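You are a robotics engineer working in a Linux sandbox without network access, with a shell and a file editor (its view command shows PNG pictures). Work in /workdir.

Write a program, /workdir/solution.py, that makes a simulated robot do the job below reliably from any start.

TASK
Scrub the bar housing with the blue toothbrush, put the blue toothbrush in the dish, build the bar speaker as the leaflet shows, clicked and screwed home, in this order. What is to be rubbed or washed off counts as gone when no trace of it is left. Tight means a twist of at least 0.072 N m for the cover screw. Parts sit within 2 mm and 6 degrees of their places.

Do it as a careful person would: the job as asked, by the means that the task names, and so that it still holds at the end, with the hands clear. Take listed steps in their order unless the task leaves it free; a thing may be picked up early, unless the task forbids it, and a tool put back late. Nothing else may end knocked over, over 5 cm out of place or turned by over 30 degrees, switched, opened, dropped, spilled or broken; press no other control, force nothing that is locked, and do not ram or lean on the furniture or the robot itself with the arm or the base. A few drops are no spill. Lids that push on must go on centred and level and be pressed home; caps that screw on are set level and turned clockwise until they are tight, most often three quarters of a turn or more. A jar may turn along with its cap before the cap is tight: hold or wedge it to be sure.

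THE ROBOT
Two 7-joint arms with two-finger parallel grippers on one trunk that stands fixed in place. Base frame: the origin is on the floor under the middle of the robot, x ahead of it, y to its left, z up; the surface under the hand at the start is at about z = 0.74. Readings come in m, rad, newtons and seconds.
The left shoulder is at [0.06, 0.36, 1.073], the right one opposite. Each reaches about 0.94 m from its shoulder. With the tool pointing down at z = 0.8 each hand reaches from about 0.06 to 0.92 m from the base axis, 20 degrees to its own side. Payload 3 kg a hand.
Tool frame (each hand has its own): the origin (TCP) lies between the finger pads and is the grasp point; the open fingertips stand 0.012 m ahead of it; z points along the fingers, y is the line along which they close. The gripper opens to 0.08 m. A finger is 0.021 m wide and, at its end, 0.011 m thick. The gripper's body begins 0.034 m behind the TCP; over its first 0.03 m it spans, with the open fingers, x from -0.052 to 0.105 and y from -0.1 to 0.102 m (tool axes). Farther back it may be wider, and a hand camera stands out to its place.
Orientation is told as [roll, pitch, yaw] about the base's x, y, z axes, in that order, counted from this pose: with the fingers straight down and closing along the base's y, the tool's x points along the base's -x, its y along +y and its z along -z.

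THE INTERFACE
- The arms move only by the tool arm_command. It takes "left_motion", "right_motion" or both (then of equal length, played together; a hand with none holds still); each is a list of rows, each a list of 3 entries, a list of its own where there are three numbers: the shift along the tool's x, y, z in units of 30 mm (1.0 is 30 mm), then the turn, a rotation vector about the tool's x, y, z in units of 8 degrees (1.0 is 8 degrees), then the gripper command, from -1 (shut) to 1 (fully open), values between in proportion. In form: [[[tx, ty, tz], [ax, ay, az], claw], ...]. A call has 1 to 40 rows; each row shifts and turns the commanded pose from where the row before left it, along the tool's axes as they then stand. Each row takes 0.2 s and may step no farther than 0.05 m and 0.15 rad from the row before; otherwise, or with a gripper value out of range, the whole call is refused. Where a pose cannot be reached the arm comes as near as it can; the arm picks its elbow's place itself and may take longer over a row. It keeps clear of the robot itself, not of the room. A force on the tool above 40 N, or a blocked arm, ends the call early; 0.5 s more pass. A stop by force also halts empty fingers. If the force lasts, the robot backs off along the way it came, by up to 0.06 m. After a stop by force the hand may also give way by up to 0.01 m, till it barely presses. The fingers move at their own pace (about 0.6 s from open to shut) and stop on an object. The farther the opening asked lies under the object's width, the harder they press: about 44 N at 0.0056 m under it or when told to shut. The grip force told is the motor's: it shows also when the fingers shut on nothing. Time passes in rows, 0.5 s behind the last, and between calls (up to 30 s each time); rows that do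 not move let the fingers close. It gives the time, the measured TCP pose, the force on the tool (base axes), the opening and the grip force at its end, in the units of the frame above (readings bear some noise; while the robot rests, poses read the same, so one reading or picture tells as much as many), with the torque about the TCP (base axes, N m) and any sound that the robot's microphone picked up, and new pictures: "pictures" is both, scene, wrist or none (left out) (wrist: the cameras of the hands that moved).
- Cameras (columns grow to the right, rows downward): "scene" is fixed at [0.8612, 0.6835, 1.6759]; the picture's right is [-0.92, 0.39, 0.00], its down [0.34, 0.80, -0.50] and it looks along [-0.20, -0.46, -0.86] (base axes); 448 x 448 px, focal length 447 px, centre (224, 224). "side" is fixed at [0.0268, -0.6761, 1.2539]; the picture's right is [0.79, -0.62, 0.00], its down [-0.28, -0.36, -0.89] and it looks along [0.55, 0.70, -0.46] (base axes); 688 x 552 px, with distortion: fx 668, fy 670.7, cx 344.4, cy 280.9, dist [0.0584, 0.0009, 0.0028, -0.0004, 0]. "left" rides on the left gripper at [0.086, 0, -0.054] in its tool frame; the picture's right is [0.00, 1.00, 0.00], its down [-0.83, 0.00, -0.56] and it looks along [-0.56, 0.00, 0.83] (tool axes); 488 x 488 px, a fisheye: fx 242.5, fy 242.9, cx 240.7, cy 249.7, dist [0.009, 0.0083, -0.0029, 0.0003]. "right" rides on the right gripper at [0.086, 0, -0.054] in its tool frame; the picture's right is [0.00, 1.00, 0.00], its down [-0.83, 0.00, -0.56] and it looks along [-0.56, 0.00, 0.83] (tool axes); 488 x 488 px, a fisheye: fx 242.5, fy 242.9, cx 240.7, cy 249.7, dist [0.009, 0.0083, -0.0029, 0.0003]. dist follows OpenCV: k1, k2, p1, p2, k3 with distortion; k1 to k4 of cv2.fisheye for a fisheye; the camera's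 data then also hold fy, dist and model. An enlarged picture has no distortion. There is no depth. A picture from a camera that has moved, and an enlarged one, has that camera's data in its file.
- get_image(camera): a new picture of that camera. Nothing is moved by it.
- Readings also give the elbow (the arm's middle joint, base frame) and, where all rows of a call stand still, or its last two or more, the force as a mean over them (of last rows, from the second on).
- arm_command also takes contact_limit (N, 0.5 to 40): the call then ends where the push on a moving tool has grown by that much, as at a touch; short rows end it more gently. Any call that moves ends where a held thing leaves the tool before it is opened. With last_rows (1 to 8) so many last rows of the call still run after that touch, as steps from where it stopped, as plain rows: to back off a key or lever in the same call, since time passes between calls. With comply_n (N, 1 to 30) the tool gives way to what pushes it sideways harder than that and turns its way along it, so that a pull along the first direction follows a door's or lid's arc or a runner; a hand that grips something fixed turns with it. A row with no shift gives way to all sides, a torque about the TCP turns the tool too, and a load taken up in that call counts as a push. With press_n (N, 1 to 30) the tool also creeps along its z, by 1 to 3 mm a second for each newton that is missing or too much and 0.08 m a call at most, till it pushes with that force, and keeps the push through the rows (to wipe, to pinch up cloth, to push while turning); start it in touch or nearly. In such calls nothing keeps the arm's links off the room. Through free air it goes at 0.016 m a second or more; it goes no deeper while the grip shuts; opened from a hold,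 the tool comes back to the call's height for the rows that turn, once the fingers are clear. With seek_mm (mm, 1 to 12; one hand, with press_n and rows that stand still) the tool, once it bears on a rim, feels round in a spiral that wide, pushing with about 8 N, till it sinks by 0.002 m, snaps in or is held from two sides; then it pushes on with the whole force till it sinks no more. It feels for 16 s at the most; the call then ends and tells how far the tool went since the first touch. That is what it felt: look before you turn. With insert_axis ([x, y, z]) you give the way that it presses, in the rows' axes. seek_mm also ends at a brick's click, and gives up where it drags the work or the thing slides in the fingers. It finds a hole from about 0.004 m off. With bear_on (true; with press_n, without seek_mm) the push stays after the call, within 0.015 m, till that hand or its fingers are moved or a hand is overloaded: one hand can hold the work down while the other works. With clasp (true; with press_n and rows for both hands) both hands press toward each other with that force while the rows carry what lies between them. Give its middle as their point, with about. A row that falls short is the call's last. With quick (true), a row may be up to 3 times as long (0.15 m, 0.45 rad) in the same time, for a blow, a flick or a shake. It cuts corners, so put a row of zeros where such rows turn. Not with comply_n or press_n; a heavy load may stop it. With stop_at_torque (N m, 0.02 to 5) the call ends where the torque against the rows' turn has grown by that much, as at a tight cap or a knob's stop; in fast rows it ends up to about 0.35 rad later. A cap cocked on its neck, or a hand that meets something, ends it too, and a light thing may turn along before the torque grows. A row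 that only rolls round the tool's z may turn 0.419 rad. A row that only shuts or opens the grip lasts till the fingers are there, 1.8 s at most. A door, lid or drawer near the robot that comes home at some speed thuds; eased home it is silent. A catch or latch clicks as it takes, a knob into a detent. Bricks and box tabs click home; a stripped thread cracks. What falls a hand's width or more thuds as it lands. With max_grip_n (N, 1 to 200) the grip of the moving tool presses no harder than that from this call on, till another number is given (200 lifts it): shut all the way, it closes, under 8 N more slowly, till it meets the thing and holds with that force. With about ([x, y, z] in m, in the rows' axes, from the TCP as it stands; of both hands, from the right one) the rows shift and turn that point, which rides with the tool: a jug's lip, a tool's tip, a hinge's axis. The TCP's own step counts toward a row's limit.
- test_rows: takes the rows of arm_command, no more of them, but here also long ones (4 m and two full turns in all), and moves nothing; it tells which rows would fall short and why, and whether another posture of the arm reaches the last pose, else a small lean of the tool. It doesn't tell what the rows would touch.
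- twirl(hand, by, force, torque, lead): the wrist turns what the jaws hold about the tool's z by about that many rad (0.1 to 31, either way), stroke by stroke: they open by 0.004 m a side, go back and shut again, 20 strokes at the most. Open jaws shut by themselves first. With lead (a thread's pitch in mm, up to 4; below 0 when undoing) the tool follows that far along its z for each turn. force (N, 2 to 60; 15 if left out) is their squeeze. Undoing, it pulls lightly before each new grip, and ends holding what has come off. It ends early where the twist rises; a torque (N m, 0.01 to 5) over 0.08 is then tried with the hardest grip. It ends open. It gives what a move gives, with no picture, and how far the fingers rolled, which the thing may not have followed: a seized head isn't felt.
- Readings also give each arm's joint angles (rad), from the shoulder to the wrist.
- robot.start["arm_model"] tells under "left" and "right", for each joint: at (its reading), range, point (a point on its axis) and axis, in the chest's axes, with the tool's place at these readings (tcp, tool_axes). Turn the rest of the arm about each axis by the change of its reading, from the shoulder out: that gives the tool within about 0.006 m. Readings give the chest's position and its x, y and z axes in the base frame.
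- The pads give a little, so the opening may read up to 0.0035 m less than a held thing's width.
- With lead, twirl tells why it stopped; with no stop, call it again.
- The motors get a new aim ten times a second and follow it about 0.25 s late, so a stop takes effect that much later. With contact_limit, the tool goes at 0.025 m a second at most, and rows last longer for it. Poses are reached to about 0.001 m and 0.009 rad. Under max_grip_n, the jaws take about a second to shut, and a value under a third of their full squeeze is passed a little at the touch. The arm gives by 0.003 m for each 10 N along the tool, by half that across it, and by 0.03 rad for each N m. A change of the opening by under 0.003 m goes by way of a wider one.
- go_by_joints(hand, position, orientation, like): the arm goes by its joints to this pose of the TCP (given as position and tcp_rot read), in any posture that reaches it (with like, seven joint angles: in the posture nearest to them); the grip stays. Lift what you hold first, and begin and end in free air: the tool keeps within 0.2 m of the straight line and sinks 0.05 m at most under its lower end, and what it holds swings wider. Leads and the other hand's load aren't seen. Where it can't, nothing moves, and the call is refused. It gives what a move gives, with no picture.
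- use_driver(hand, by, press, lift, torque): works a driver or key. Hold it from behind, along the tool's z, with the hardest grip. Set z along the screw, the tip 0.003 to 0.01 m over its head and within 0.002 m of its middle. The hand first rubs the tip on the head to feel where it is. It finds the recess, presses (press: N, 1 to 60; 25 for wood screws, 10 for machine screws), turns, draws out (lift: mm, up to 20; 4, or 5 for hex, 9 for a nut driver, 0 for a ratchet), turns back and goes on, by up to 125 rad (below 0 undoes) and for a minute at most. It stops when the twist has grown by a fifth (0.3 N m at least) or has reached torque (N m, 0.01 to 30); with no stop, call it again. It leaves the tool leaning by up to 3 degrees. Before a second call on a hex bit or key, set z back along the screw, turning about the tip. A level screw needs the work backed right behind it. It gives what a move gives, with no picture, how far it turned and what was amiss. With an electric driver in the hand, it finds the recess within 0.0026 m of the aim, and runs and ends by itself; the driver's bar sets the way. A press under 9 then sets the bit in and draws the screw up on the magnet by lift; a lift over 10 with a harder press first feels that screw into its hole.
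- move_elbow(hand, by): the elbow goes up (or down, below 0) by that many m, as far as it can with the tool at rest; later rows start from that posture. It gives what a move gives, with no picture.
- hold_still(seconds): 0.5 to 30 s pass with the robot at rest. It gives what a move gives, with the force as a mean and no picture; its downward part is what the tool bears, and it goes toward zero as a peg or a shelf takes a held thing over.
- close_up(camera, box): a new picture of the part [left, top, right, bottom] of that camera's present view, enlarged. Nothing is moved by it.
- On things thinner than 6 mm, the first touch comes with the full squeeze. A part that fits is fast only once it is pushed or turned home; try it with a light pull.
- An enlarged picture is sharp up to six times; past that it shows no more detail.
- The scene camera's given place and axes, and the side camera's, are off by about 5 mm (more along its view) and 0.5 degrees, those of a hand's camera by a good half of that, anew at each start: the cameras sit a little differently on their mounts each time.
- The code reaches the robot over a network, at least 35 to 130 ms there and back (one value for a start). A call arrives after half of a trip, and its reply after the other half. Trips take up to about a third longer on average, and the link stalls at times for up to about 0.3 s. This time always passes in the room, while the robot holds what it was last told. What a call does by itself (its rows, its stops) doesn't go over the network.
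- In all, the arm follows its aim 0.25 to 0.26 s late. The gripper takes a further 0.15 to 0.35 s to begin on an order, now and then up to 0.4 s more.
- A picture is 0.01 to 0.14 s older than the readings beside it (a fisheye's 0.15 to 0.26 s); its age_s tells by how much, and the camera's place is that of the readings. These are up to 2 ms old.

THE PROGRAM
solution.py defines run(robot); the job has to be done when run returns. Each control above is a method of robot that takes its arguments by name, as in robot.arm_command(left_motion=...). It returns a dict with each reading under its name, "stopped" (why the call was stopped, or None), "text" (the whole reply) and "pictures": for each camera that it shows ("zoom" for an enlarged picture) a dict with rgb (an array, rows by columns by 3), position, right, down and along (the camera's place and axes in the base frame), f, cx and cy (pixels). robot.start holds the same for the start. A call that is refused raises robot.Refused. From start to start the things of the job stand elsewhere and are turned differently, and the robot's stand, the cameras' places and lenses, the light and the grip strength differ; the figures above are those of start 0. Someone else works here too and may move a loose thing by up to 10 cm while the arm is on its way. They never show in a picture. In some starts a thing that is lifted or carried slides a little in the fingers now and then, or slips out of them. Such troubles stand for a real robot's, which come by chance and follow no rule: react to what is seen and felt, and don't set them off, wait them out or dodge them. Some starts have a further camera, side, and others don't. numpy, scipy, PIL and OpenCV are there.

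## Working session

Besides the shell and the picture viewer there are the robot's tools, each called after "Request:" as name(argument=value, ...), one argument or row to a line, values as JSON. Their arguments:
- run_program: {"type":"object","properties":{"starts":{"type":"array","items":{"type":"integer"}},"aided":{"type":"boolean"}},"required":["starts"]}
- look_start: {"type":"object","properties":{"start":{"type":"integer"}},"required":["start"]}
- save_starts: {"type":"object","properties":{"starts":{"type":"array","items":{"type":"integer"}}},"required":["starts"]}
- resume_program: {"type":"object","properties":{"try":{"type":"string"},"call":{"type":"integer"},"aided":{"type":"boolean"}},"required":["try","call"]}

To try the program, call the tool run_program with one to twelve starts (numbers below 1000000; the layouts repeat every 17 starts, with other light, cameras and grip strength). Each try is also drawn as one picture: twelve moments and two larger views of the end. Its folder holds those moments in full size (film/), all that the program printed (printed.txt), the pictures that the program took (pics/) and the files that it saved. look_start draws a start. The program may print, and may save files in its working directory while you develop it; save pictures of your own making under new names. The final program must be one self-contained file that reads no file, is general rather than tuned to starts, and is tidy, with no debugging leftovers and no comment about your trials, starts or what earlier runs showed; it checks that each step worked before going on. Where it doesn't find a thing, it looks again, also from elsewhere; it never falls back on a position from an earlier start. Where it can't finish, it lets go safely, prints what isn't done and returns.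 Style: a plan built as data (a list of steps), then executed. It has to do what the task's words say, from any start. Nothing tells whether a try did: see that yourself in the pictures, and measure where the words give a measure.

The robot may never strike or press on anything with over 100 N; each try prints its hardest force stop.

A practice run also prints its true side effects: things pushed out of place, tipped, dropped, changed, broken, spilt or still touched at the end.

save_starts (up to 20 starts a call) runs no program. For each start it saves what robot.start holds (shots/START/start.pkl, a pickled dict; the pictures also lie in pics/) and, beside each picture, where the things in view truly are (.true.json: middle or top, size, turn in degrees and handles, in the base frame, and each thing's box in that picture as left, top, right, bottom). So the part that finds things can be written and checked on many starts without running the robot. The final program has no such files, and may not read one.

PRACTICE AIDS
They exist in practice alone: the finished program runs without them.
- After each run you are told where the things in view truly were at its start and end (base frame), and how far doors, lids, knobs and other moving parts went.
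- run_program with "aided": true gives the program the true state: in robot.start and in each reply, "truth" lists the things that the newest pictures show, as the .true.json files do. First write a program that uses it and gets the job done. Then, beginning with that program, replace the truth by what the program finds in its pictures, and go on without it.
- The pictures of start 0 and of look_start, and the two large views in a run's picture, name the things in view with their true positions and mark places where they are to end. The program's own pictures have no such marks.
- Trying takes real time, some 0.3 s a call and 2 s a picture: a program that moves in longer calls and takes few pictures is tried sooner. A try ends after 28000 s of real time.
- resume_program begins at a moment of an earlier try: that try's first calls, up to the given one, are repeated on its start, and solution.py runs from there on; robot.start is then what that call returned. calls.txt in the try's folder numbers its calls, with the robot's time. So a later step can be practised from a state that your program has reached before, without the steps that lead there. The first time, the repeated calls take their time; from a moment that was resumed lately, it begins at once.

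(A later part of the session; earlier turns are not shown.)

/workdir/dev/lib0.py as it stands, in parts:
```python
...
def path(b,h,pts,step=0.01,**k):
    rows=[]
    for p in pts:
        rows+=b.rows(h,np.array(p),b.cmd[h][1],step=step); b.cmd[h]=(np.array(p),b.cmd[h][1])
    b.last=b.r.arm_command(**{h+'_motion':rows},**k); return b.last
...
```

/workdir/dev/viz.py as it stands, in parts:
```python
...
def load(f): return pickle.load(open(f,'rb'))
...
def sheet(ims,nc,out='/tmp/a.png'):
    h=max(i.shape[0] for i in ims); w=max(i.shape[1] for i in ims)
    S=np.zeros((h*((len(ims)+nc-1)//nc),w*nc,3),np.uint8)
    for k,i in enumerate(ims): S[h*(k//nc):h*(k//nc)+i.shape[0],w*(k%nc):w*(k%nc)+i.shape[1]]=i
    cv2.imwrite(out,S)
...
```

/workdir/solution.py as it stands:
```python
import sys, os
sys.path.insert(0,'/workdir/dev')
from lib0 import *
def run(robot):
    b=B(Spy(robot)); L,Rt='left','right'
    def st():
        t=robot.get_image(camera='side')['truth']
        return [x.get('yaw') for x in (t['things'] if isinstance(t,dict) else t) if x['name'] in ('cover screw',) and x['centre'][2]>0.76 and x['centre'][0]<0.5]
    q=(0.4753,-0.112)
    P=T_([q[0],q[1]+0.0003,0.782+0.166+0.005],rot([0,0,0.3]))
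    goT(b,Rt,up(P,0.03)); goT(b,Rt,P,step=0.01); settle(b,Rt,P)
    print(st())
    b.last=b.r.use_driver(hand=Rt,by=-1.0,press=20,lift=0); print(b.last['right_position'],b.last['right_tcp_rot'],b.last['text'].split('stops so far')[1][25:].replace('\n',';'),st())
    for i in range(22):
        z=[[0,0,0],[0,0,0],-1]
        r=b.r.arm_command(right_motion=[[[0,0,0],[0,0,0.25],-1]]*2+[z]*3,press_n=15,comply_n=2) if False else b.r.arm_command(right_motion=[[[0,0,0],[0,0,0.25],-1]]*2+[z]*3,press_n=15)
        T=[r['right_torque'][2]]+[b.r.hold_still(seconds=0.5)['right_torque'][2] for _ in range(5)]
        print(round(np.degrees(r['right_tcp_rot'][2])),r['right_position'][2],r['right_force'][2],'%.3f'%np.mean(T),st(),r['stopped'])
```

```bash
cd /workdir
cat runs/008_start0/solution.py; cd runs/008_start3; python3 - <<'E'
import sys; sys.path.insert(0,'/workdir/dev')
from viz import *
ims=[cv2.resize(load(f's{i}.pkl')['rgb'][...,::-1],(320,320),interpolation=cv2.INTER_AREA) for i in range(10)]
sheet(ims,5)
p=load('s0.pkl'); print({k:v for k,v in p.items() if k!='rgb'})
E
```

```text
import sys, os
sys.path.insert(0,'/workdir/dev')
from lib0 import *
def run(robot):
    b=B(robot)
    H=np.array([t for t in robot.start['truth'] if t['name']=='bar housing'][0]['centre']); H[2]=0.74
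    k=0
    b.go('right',[0.45,-0.4,1.07])
    for h,ys in (('left',(0.44,0.2,0.0)),('right',(-0.22,-0.46))):
        for y in ys:
            p,R=view_pose(H+[0.07,y,0],0.35,0.45,0); p[0]=H[0]+0.14; p[2]=1.0
            b.go(h,p,R); robot.hold_still(seconds=0.8)
            cam=robot.get_image(camera=h)['pictures'][h]
            for x in (0.0,0.26):
                z=zoom_at(robot,h,cam,H+[x,y,0],95); z['H']=H; pickle.dump(z,open(f's{k}.pkl','wb')); k+=1
        b.go(h,[0.45,0.4 if h=='left' else -0.4,1.07],rot([0,0,0]))
{'position': array([0.6518, 0.4116, 1.0858]), 'right': array([ 0.0028,  1.    , -0.0013]), 'down': array([ 0.9889, -0.0026,  0.1483]), 'along': array([ 0.1483, -0.0016, -0.9889]), 'f': 459.4, 'cx': 248.7, 'cy': 490.9, 'age_s': 0.242, 'truth': [{'name': 'blue toothbrush', 'centre': [0.81, 0.129, 0.758], 'size': [0.189, 0.013, 0.018], 'yaw': -90.0, 'tilt': 180, 'foot_top_z': [0.749, 0.767]}, {'name': 'bar housing', 'centre': [0.565, -0.03, 0.764], 'size': [0.4, 0.096, 0.031], 'yaw': -90.0, 'tilt': 0, 'foot_top_z': [0.749, 0.78]}, {'name': 'bar dish', 'top': [0.825, -0.115, 0.744], 'size': [0.228, 0.058], 'yaw': -90.0}, {'name': 'bar cover', 'centre': [0.691, -0.046, 0.754], 'size': [0.4, 0.096, 0.028], 'yaw': -90.0, 'tilt': 0, 'foot_top_z': [0.74, 0.767]}, {'name': 'driver gasket', 'centre': [0.538, 0.366, 0.752], 'size': [0.058, 0.058, 0.005], 'yaw': -90.0, 'tilt': 0, 'foot_top_z': [0.75, 0.755]}, {'name': 'bar driver', 'centre': [0.642, 0.359, 0.753], 'size': [0.058, 0.058, 0.026], 'yaw': -9.0, 'tilt': 0, 'foot_top_z': [0.74, 0.766]}, {'name': 'bass tube', 'centre': [0.639, 0.459, 0.755], 'size': [0.023, 0.023, 0.031], 'yaw': -14.0, 'tilt': 0, 'foot_top_z': [0.74, 0.771]}, {'name': 'driver gasket', 'centre': [0.53, 0.269, 0.752], 'size': [0.058, 0.058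, 0.005], 'yaw': -90.0, 'tilt': 0, 'foot_top_z': [0.75, 0.755]}, {'name': 'bar driver', 'centre': [0.611, 0.248, 0.753], 'size': [0.058, 0.058, 0.026], 'yaw': 72.0, 'tilt': 0, 'foot_top_z': [0.74, 0.766]}, {'name': 'bass tube', 'centre': [0.684, 0.47, 0.755], 'size': [0.023, 0.023, 0.031], 'yaw': -6.0, 'tilt': 0, 'foot_top_z': [0.74, 0.771]}, {'name': 'bar battery', 'centre': [0.876, -0.42, 0.749], 'size': [0.022, 0.064, 0.018], 'yaw': 92.0, 'tilt': 0, 'foot_top_z': [0.74, 0.758]}, {'name': 'main board', 'centre': [0.523, -0.488, 0.747], 'size': [0.07, 0.05, 0.015], 'yaw': -89.0, 'tilt': 0, 'foot_top_z': [0.74, 0.755]}, {'name': 'driver clamp', 'centre': [0.863, 0.378, 0.751], 'size': [0.086, 0.016, 0.022], 'yaw': -112.0, 'tilt': 0, 'foot_top_z': [0.74, 0.762]}, {'name': 'rubber foot', 'centre': [0.634, -0.384, 0.747], 'size': [0.018, 0.018, 0.015], 'yaw': -83.0, 'tilt': 0, 'foot_top_z': [0.74, 0.755]}, {'name': 'driver clamp', 'centre': [0.79, 0.297, 0.751], 'size': [0.086, 0.016, 0.022], 'yaw': -76.0, 'tilt': 0, 'foot_top_z': [0.74, 0.762]}, {'name': 'rubber foot', 'centre': [0.583, -0.287, 0.747], 'size': [0.018, 0.018, 0.015], 'yaw': -111.0, 'tilt': 0, 'foot_top_z': [0.74, 0.755]}], 'H': array([ 0.565, -0.03 ,  0.74 ])}
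```

View /tmp/a.png

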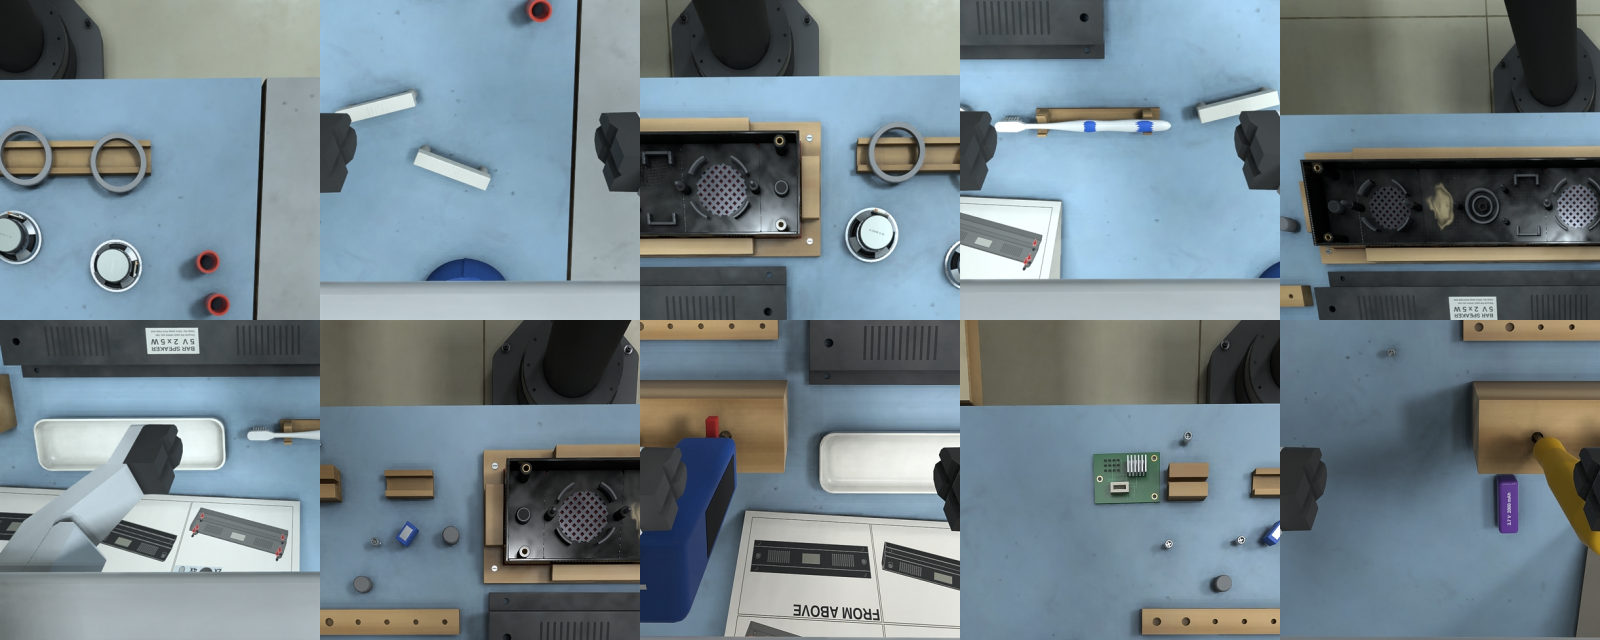

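```bash
cd /workdir; ls; ls dev; ls runs
```

```text
dev
pics
runs
shots
solution.py
start0
__pycache__
ba0.py
ba1.py
ba2.py
lib0.py
meas.py
mont.py
mosaic.py
sh.py
viz.py
002_start0
003_start0
004_start0
005_start0
006_start0
007_start0
008_start0
008_start1
008_start2
008_start3
008_start4
008_start5
008_start6
008_start7
008_start8
009_start10
009_start11
009_start12
009_start13
009_start14
009_start15
009_start16
009_start9
010_start0
011_start0
012_start0
013_start0
014_start0
015_start0
016_start0
017_start0
018_start0
019_start0
020_start0
021_start0
022_start0
023_start0
024_start0
025_start0
026_start0
027_start0
028_start0
029_start0
030_start0
031_start0
032_start0
033_start0
034_start0
035_start0
036_start0
```

```bash
cd /workdir; cat dev/lib0.py; cat dev/viz.py; cat dev/meas.py
```

```text
import numpy as np, cv2, pickle, time
from scipy.spatial.transform import Rotation as Rot
np.set_printoptions(precision=4,suppress=True,linewidth=160)
R0=np.diag([-1.,1,-1])
def rot(rpy): return Rot.from_euler('xyz',rpy).as_matrix()@R0
def rpy(R): return Rot.from_matrix(R@R0.T).as_euler('xyz')
class B:
    def __init__(s,robot):
        s.r=robot; s.last=robot.start
        if 'left_position' not in s.last: s.last=robot.hold_still(seconds=0.5)
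        s.claw={'left':1.,'right':1.}
        for h in s.claw: s.claw[h]=1. if s.last[h+'_grip_force']<2 and s.last[h+'_opening']>0.078 else (-1. if s.last[h+'_grip_force']>2 else s.last[h+'_opening']/0.04-1)
        s.cmd={h:s.pose(h) for h in s.claw}
    def pose(s,h): return np.array(s.last[h+'_position']),rot(s.last[h+'_tcp_rot'])
    def rows(s,h,p,R,claw=None,step=0.04,astep=0.13):
        p0,Ra=s.cmd[h]
        rv=Rot.from_matrix(Ra.T@R).as_rotvec()
        n=int(max(1,np.ceil(np.linalg.norm(p-p0)/step),np.ceil(np.linalg.norm(rv)/astep)))
        if claw is not None: s.claw[h]=claw
        out=[]
        for i in range(n):
            Ri=Ra@Rot.from_rotvec(rv*i/n).as_matrix()
            out.append([list(Ri.T@(p-p0)/n/0.03),list(rv/n/np.radians(8)),s.claw[h]])
        return out
    def go(s,h,p=None,R=None,claw=None,step=0.04,tail=0,**k):
        p=s.cmd[h][0] if p is None else np.array(p,float)
        if R is None: R=s.cmd[h][1]
        rows=s.rows(h,p,R,claw,step)+[[[0,0,0],[0,0,0],s.claw[h]]]*tail
        s.cmd[h]=(p,R)
        while rows:
            s.last=s.r.arm_command(**{h+'_motion':rows[:40]},**k); rows=rows[40:]
            if s.last['stopped']:
                ('as much' in s.last['stopped']) or print('STOP',s.last['stopped']); s.cmd[h]=s.pose(h); break
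        return s.last
    def err(s,h):
        p,R=s.pose(h); return (p-s.cmd[h][0])*1000, Rot.from_matrix(R@s.cmd[h][1].T).as_rotvec()*1000
def save(pic,name):
    cv2.imwrite(name+'.png',pic['rgb'][...,::-1]); pickle.dump(pic,open(name+'.pkl','wb'))
def project(pic,P):
    P=np.atleast_2d(P)-pic['position']
    x,y,z=P@pic['right'],P@pic['down'],P@pic['along']
    if pic.get('model')=='fisheye':
        r=np.hypot(x,y); th=np.arctan2(r,z); k=pic['dist']
        d=th*(1+k[0]*th**2+k[1]*th**4+k[2]*th**6+k[3]*th**8)/np.maximum(r,1e-12)
        return np.c_[pic['cx']+pic['f']*x*d,pic['cy']+pic['fy']*y*d]
    return np.c_[pic['cx']+pic['f']*x/z,pic['cy']+pic.get('fy',pic['f'])*y/z]
def ray(pic,uv):
    uv=np.atleast_2d(np.array(uv,float))
    a=(uv[:,0]-pic['cx'])/pic['f']; b=(uv[:,1]-pic['cy'])/pic.get('fy',pic['f'])
    if pic.get('model')=='fisheye':
        rd=np.hypot(a,b); th=rd.copy(); k=pic['dist']
        for _ in range(10): th=rd/(1+k[0]*th**2+k[1]*th**4+k[2]*th**6+k[3]*th**8)
        s=np.sin(th)/np.maximum(rd,1e-12); d=np.c_[a*s,b*s,np.cos(th)]
    else: d=np.c_[a,b,np.ones_like(a)]
    d=d@np.array([pic['right'],pic['down'],pic['along']])
    return d/np.linalg.norm(d,axis=1,keepdims=True)
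def onz(pic,uv,z):
    d=ray(pic,uv); return pic['position']+d*((z-pic['position'][2])/d[:,2])[:,None]
def zoom_at(robot,h,cam,P,half):
    u,v=project(cam,np.array(P))[0]
    u,v=np.clip([u,v],half+1,487-half)
    r=robot.close_up(camera=h,box=[int(u-half),int(v-half),int(u+half),int(v+half)])
    z=r['pictures']['zoom']; z['truth']=r.get('truth')
    return z
CAMP=np.array([0.086,0,-0.054]); CAMA=np.array([-0.5626,0,0.8268])
def view_pose(P,dist,pitch=0.598,yaw=0.,roll=0.):
    R=rot([roll,pitch,yaw]); c=np.array(P)-R@CAMA*dist
    return c-R@CAMP,R
def still(b,h,P,size,name,wait=1.2):
    robot=b.r
    if wait: b.last=robot.hold_still(seconds=wait)
    p,R=b.pose(h); Rc=R@np.array([[0,1,0],[-0.8268,0,-0.5626],CAMA]).T
    cam=dict(f=242.5,fy=242.9,cx=240.7,cy=249.7,dist=[0.009,0.0083,-0.0029,0.0003],model='fisheye'); cam['position']=p+R@CAMP; cam['right'],cam['down'],cam['along']=Rc.T
    half=np.clip(size/2/np.linalg.norm(cam['position']-P)*242,36,120)
    z=zoom_at(robot,h,cam,P,half); z['hand']=h; z['tcp']={k:b.pose(k) for k in ('left','right')}; z['open']={k:b.last[k+'_opening'] for k in ('left','right')}; save(z,name)
    return z
def shot(b,h,P,size,name,dist=0.17,pitch=0.598,yaw=0,safe=0.88):
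    p,R=view_pose(P,dist,pitch,yaw)
    c=b.cmd[h][0]; zs=max(safe,p[2])
    if c[2]<safe: b.go(h,[c[0],c[1],safe])
    b.go(h,[p[0],p[1],zs],R)
    if p[2]<zs: b.go(h,p,R)
    return still(b,h,P,size,name)
def T_(p,R=None):
    T=np.eye(4); T[:3,3]=p
    if R is not None: T[:3,:3]=R
    return T
def E_(r=0,p=0,y=0): return Rot.from_euler('xyz',[r,p,y],degrees=True).as_matrix()
def brief(r,h):
    extra=[l for l in r['text'].split('\n') if not l.startswith(('left_','right_','chest','time_s')) and 'joints allow' not in l]
    print('  t',r['time_s'],np.array(r[h+'_position'])*1000,r[h+'_tcp_rot'],'F',r[h+'_force'],'T',r[h+'_torque'],'o',r[h+'_opening'],r[h+'_grip_force'],extra)
def goT(b,h,T,**k): return b.go(h,T[:3,3],T[:3,:3],**k)
def path(b,h,pts,step=0.01,**k):
    rows=[]
    for p in pts:
        rows+=b.rows(h,np.array(p),b.cmd[h][1],step=step); b.cmd[h]=(np.array(p),b.cmd[h][1])
    b.last=b.r.arm_command(**{h+'_motion':rows},**k); return b.last
def claw(w): return w/0.04-1
def sidepic(b,P,half,name,cam='side'):
    if not hasattr(b,'cams'): b.cams={}
    if cam not in b.cams: b.cams[cam]=pickle.load(open('/workdir/shots/0/start.pkl','rb'))['pictures'][cam]
    c=b.cams[cam]; u,v=project(c,np.array(P))[0]
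    z=b.r.close_up(camera=cam,box=[int(u-half),int(v-half),int(u+half),int(v+half)])['pictures']['zoom']; save(z,name); return z
def force(b,h,t=1.0):
    b.last=b.r.hold_still(seconds=t); return np.array(b.last[h+'_force'])
def settle(b,h,T,n=3,tol=0.3,verbose=False):
    for i in range(n):
        p,R=b.pose(h); e=T[:3,3]-p; w=Rot.from_matrix(T[:3,:3]@R.T).as_rotvec()
        if verbose>1: print('   e',np.round(e*1000,1),np.round(w*1000))
        if np.abs(e).max()<tol/1000 and np.abs(w).max()<0.004: break
        b.go(h,b.cmd[h][0]+e,Rot.from_rotvec(w).as_matrix()@b.cmd[h][1],tail=2)
    p,R=b.pose(h)
    if verbose: print('   E',np.round((T[:3,3]-p)*1000,1),np.round(Rot.from_matrix(T[:3,:3]@R.T).as_rotvec()*1000))
def up(T,d): return T_([0,0,d])@T
def short(r,h,tag=''):
    extra=[l[:110] for l in r['text'].split('\n') if not l.startswith(('left_','right_','chest','time_s','stops so far')) and 'joints allow' not in l and 'changed by as much' not in l]
    print(' ',tag,np.array(r[h+'_position'])*1000,'F',r[h+'_force'],'o',r[h+'_opening'],r[h+'_grip_force'],'TOUCH' if r['stopped'] and 'as much' in r['stopped'] else '',*extra)
def travel(b,h,T,z=0.9,**k):
    c=b.cmd[h][0]
    if c[2]<z: b.go(h,[c[0],c[1],z])
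    b.go(h,[T[0,3],T[1,3],max(z,T[2,3])],T[:3,:3],**k)
    if T[2,3]<z: goT(b,h,T)
def pick(b,h,P,w,z=0.9,**k):
    travel(b,h,up(P,0.03),z,claw=claw(w)); goT(b,h,P,step=0.015); settle(b,h,P,verbose=True); b.go(h,claw=-1,**k); short(b.last,h,'grip')
def down(b,h,d,**k):
    b.go(h,b.cmd[h][0]-[0,0,d],**k); return b.last
def press(b,h,f,n=8,**k):
    ax=list(b.cmd[h][1].T@[0,0,-1.])
    b.last=b.r.arm_command(**{h+'_motion':[[[0,0,0],[0,0,0],b.claw[h]]]*n},press_n=f,insert_axis=ax,**k); b.cmd[h]=b.pose(h); short(b.last,h,'press%g'%f)
H0=np.array([0.515,0.07,0.74])
def HT(x,y,z,yaw=0): return T_(H0+np.array([x,y,z])/1000,E_(y=yaw))
def GG(x,y,z,yaw=0,tilt=0): return T_(np.array([x,y,z])/1000,E_(y=yaw)@E_(p=tilt)@R0)
def seat(b,h,P,name,hover=0.012,forces=(5,12,25),w=None,seek=0,look=True):
    travel(b,h,up(P,hover)); settle(b,h,up(P,hover))
    if look: still(b,h,P[:3,3]-[0,0,0.015],0.08,name+'a')
    b.go(h,b.cmd[h][0]-[0,0,hover+0.003],step=0.002,contact_limit=3); short(b.last,h,name+' target z %.1f'%(P[2,3]*1000))
    for f in forces: press(b,h,f,**(dict(seek_mm=seek) if seek else {}))
    if w:
        b.go(h,claw=claw(w)); down(b,h,-0.06); still(b,h,P[:3,3]-[0,0,0.015],0.08,name+'b')
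def tug(b,h):
    c=b.cmd[h][0]; b.go(h,c+[0,0,0.003],step=0.001,contact_limit=4); short(b.last,h,'tug'); b.go(h,c)
def yaw_of(R):
    y=np.degrees(np.arctan2(-R[0,1],R[1,1])); return (y+225)%360-225
def travel(b,h,T,z=0.9,**k):
    c,R=b.cmd[h]
    if c[2]<z: b.go(h,[c[0],c[1],z])
    y0,y1=yaw_of(R),yaw_of(T[:3,:3]); e=np.array([T[0,3],T[1,3],max(z,T[2,3])])
    if abs(y1-y0)>150: b.go(h,(b.cmd[h][0]+e)/2,E_(y=(y0+y1)/2)@R0)
    b.go(h,e,T[:3,:3],**k)
    assert np.linalg.norm(b.pose(h)[0]-e)<0.01, b.last['text']
    if T[2,3]<z: goT(b,h,T)
def true(b,name,cam='scene'):
    t=b.r.get_image(camera=cam)['truth']
    t=t['things'] if isinstance(t,dict) else t
    return [x for x in t if x['name']==name]
def house(b):
    t=true(b,'bar housing')
    if t: H0[:2]=t[0]['centre'][:2]
    print('H',H0)
class Spy:
    def __init__(s,r): s.r=r; s.start=r.start; s.Refused=r.Refused
    def __getattr__(s,n):
        def f(**k):
            x=getattr(s.r,n)(**k)
            for l in x['text'].split('\n'):
                if any(w in l for w in ('sound','click','heard','thud','crack')): print('   SOUND',l[:200])
            return x
        return f
def unload(b,h):
    F=force(b,h,0.5); b.cmd[h]=b.pose(h); b.go(h,b.cmd[h][0]+F*[0.00015,0.00015,0.0003]); b.cmd[h]=b.pose(h); short(b.last,h,'unload from %s'%F)
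def tug(b,h):
    unload(b,h); c=b.cmd[h][0]; b.go(h,c+[0,0,0.005],step=0.001,contact_limit=4); short(b.last,h,'tug'); b.go(h,c,step=0.002,contact_limit=4); short(b.last,h,'back')
def resync(b,h,T):
    for i in range(3): b.cmd[h]=b.pose(h); goT(b,h,T,tail=2)
    print('resync',b.err(h))
import sys,glob; sys.path.insert(0,'/workdir/dev')
from lib0 import *
def load(f): return pickle.load(open(f,'rb'))
def rect(pic,O,U,V,ur,vr,px=488,grid=10,gamma=0.7):
    """picture rectified on the plane O+u*U+v*V; u to the right, v downward; ranges in mm; ticks labelled"""
    O,U,V=map(np.array,(O,U,V)); s=px/max(abs(ur[1]-ur[0]),abs(vr[1]-vr[0]))
    us=ur[0]+(np.arange(int(abs(ur[1]-ur[0])*s))+0.)/s*np.sign(ur[1]-ur[0]); vs=vr[0]+(np.arange(int(abs(vr[1]-vr[0])*s))+0.)/s*np.sign(vr[1]-vr[0])
    A,Bv=np.meshgrid(us,vs); P=O+(A.ravel()[:,None]*U+Bv.ravel()[:,None]*V)/1000
    uv=project(pic,P).reshape(A.shape+(2,)).astype(np.float32)
    im=cv2.remap(pic['rgb'],uv[...,0],uv[...,1],cv2.INTER_CUBIC)[...,::-1]
    im=(255*(im/255.)**gamma).astype(np.uint8).copy(); ov=im.copy()
    for u in np.arange(np.ceil(min(ur)/grid)*grid,max(ur),grid):
        x=int(round(abs(u-ur[0])*s)); cv2.line(ov,(x,0),(x,9999),(0,255,255),1); cv2.putText(im,'%g'%u,(x+1,10),0,0.33,(0,255,255)); cv2.putText(ov,'%g'%u,(x+1,10),0,0.33,(0,255,255))
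    for v in np.arange(np.ceil(min(vr)/grid)*grid,max(vr),grid):
        y=int(round(abs(v-vr[0])*s)); cv2.line(ov,(0,y),(9999,y),(0,255,255),1); cv2.putText(im,'%g'%v,(0,y-2),0,0.33,(0,255,255)); cv2.putText(ov,'%g'%v,(0,y-2),0,0.33,(0,255,255))
    return cv2.addWeighted(im,0.75,ov,0.25,0)
def sheet(ims,nc,out='/tmp/a.png'):
    h=max(i.shape[0] for i in ims); w=max(i.shape[1] for i in ims)
    S=np.zeros((h*((len(ims)+nc-1)//nc),w*nc,3),np.uint8)
    for k,i in enumerate(ims): S[h*(k//nc):h*(k//nc)+i.shape[0],w*(k%nc):w*(k%nc)+i.shape[1]]=i
    cv2.imwrite(out,S)
CAL={'left':([-0.4,1,-1.2],[-2.1,-1.4,-0.5],[0.71,0.76,0.04]),'right':([0.9,-0.6,2.1],[1.7,0.9,-2.1],[1.78,-0.53,0.38])}
def fix(pic,h=None):
    h=h or pic['hand']; t,r,b=[np.array(a)/1000 for a in CAL[h]]
    Rc=np.array([pic['right'],pic['down'],pic['along']]).T; q=dict(pic)
    q['position']=pic['position']+Rc@t+b; q['right'],q['down'],q['along']=(Rc@Rot.from_rotvec(r).as_matrix()).T
    return q
def lf(n): return fix(load(n+'.pkl'))
X,Y,Z=np.eye(3)
from viz import *
from scipy.optimize import least_squares
from scipy.ndimage import map_coordinates
def edgefit(pics,curve,x0,fixed=(),win=0.7,name=''):
    x=np.array(x0,float); free=[i for i in range(len(x)) if i not in fixed]
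    ims=[cv2.GaussianBlur(np.sqrt(p['rgb'].astype(np.float32)/255),(0,0),0.9) for p in pics]
    for sig in (win,win,win,win*.6,win*.4,win*.3,win*.3):
        obs=[]
        for p,im in zip(pics,ims):
            P,T=curve(x); uv=project(p,P/1000); t=project(p,(P+T*0.01)/1000)-uv; t/=np.linalg.norm(t,axis=1)[:,None]; n=np.c_[-t[:,1],t[:,0]]
            k=p['f']/np.linalg.norm(P.mean(0)/1000-p['position'])/1000
            s=np.arange(-3*sig*k-1,3*sig*k+1,0.25); q=uv[:,None]+n[:,None]*s[None,:,None]
            V=np.stack([map_coordinates(im[...,c],[q[...,1],q[...,0]],order=1,mode='nearest') for c in range(3)],-1)
            G=np.linalg.norm(np.gradient(V,axis=1),axis=-1)*4; W=G*np.exp(-(s/k/sig)**2/2/4); j=W.argmax(1); g=G[np.arange(len(j)),j]
            obs.append((p,uv+n*s[j][:,None],n,np.minimum(g/0.02,1)/k))
        def res(y):
            z=x.copy(); z[free]=y; P,_=curve(z)
            return np.concatenate([((project(p,P/1000)-u)*n).sum(1)*w for p,u,n,w in obs])
        r=least_squares(res,x[free],loss='cauchy',f_scale=0.15); x[free]=r.x
    print(name,np.round(x,2),'med',np.round(np.median(np.abs(r.fun)),3)); return x
def circ(O):
    a=np.linspace(0,2*np.pi,60,endpoint=False); C=np.c_[np.cos(a),np.sin(a),0*a]; T=np.c_[-np.sin(a),np.cos(a),0*a]
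    return lambda x:(np.array(O)+x[:3]+C*x[3],T)
def rectc(O):
    s=np.linspace(-.8,.8,20); o=np.ones(20)
    Q=np.r_[np.c_[s,o],np.c_[s,-o],np.c_[o,s],np.c_[-o,s]]; T=np.r_[[[1,0,0]]*40,[[0,1,0]]*40]
    def f(x):
        R=Rot.from_euler('ZYX',[x[5]]+(list(x[6:8]) if len(x)>6 else [0,0]),degrees=True).as_matrix(); return np.array(O)+x[:3]+np.c_[Q*x[3:5],np.zeros(80)]@R.T,T@R.T
    return f
```

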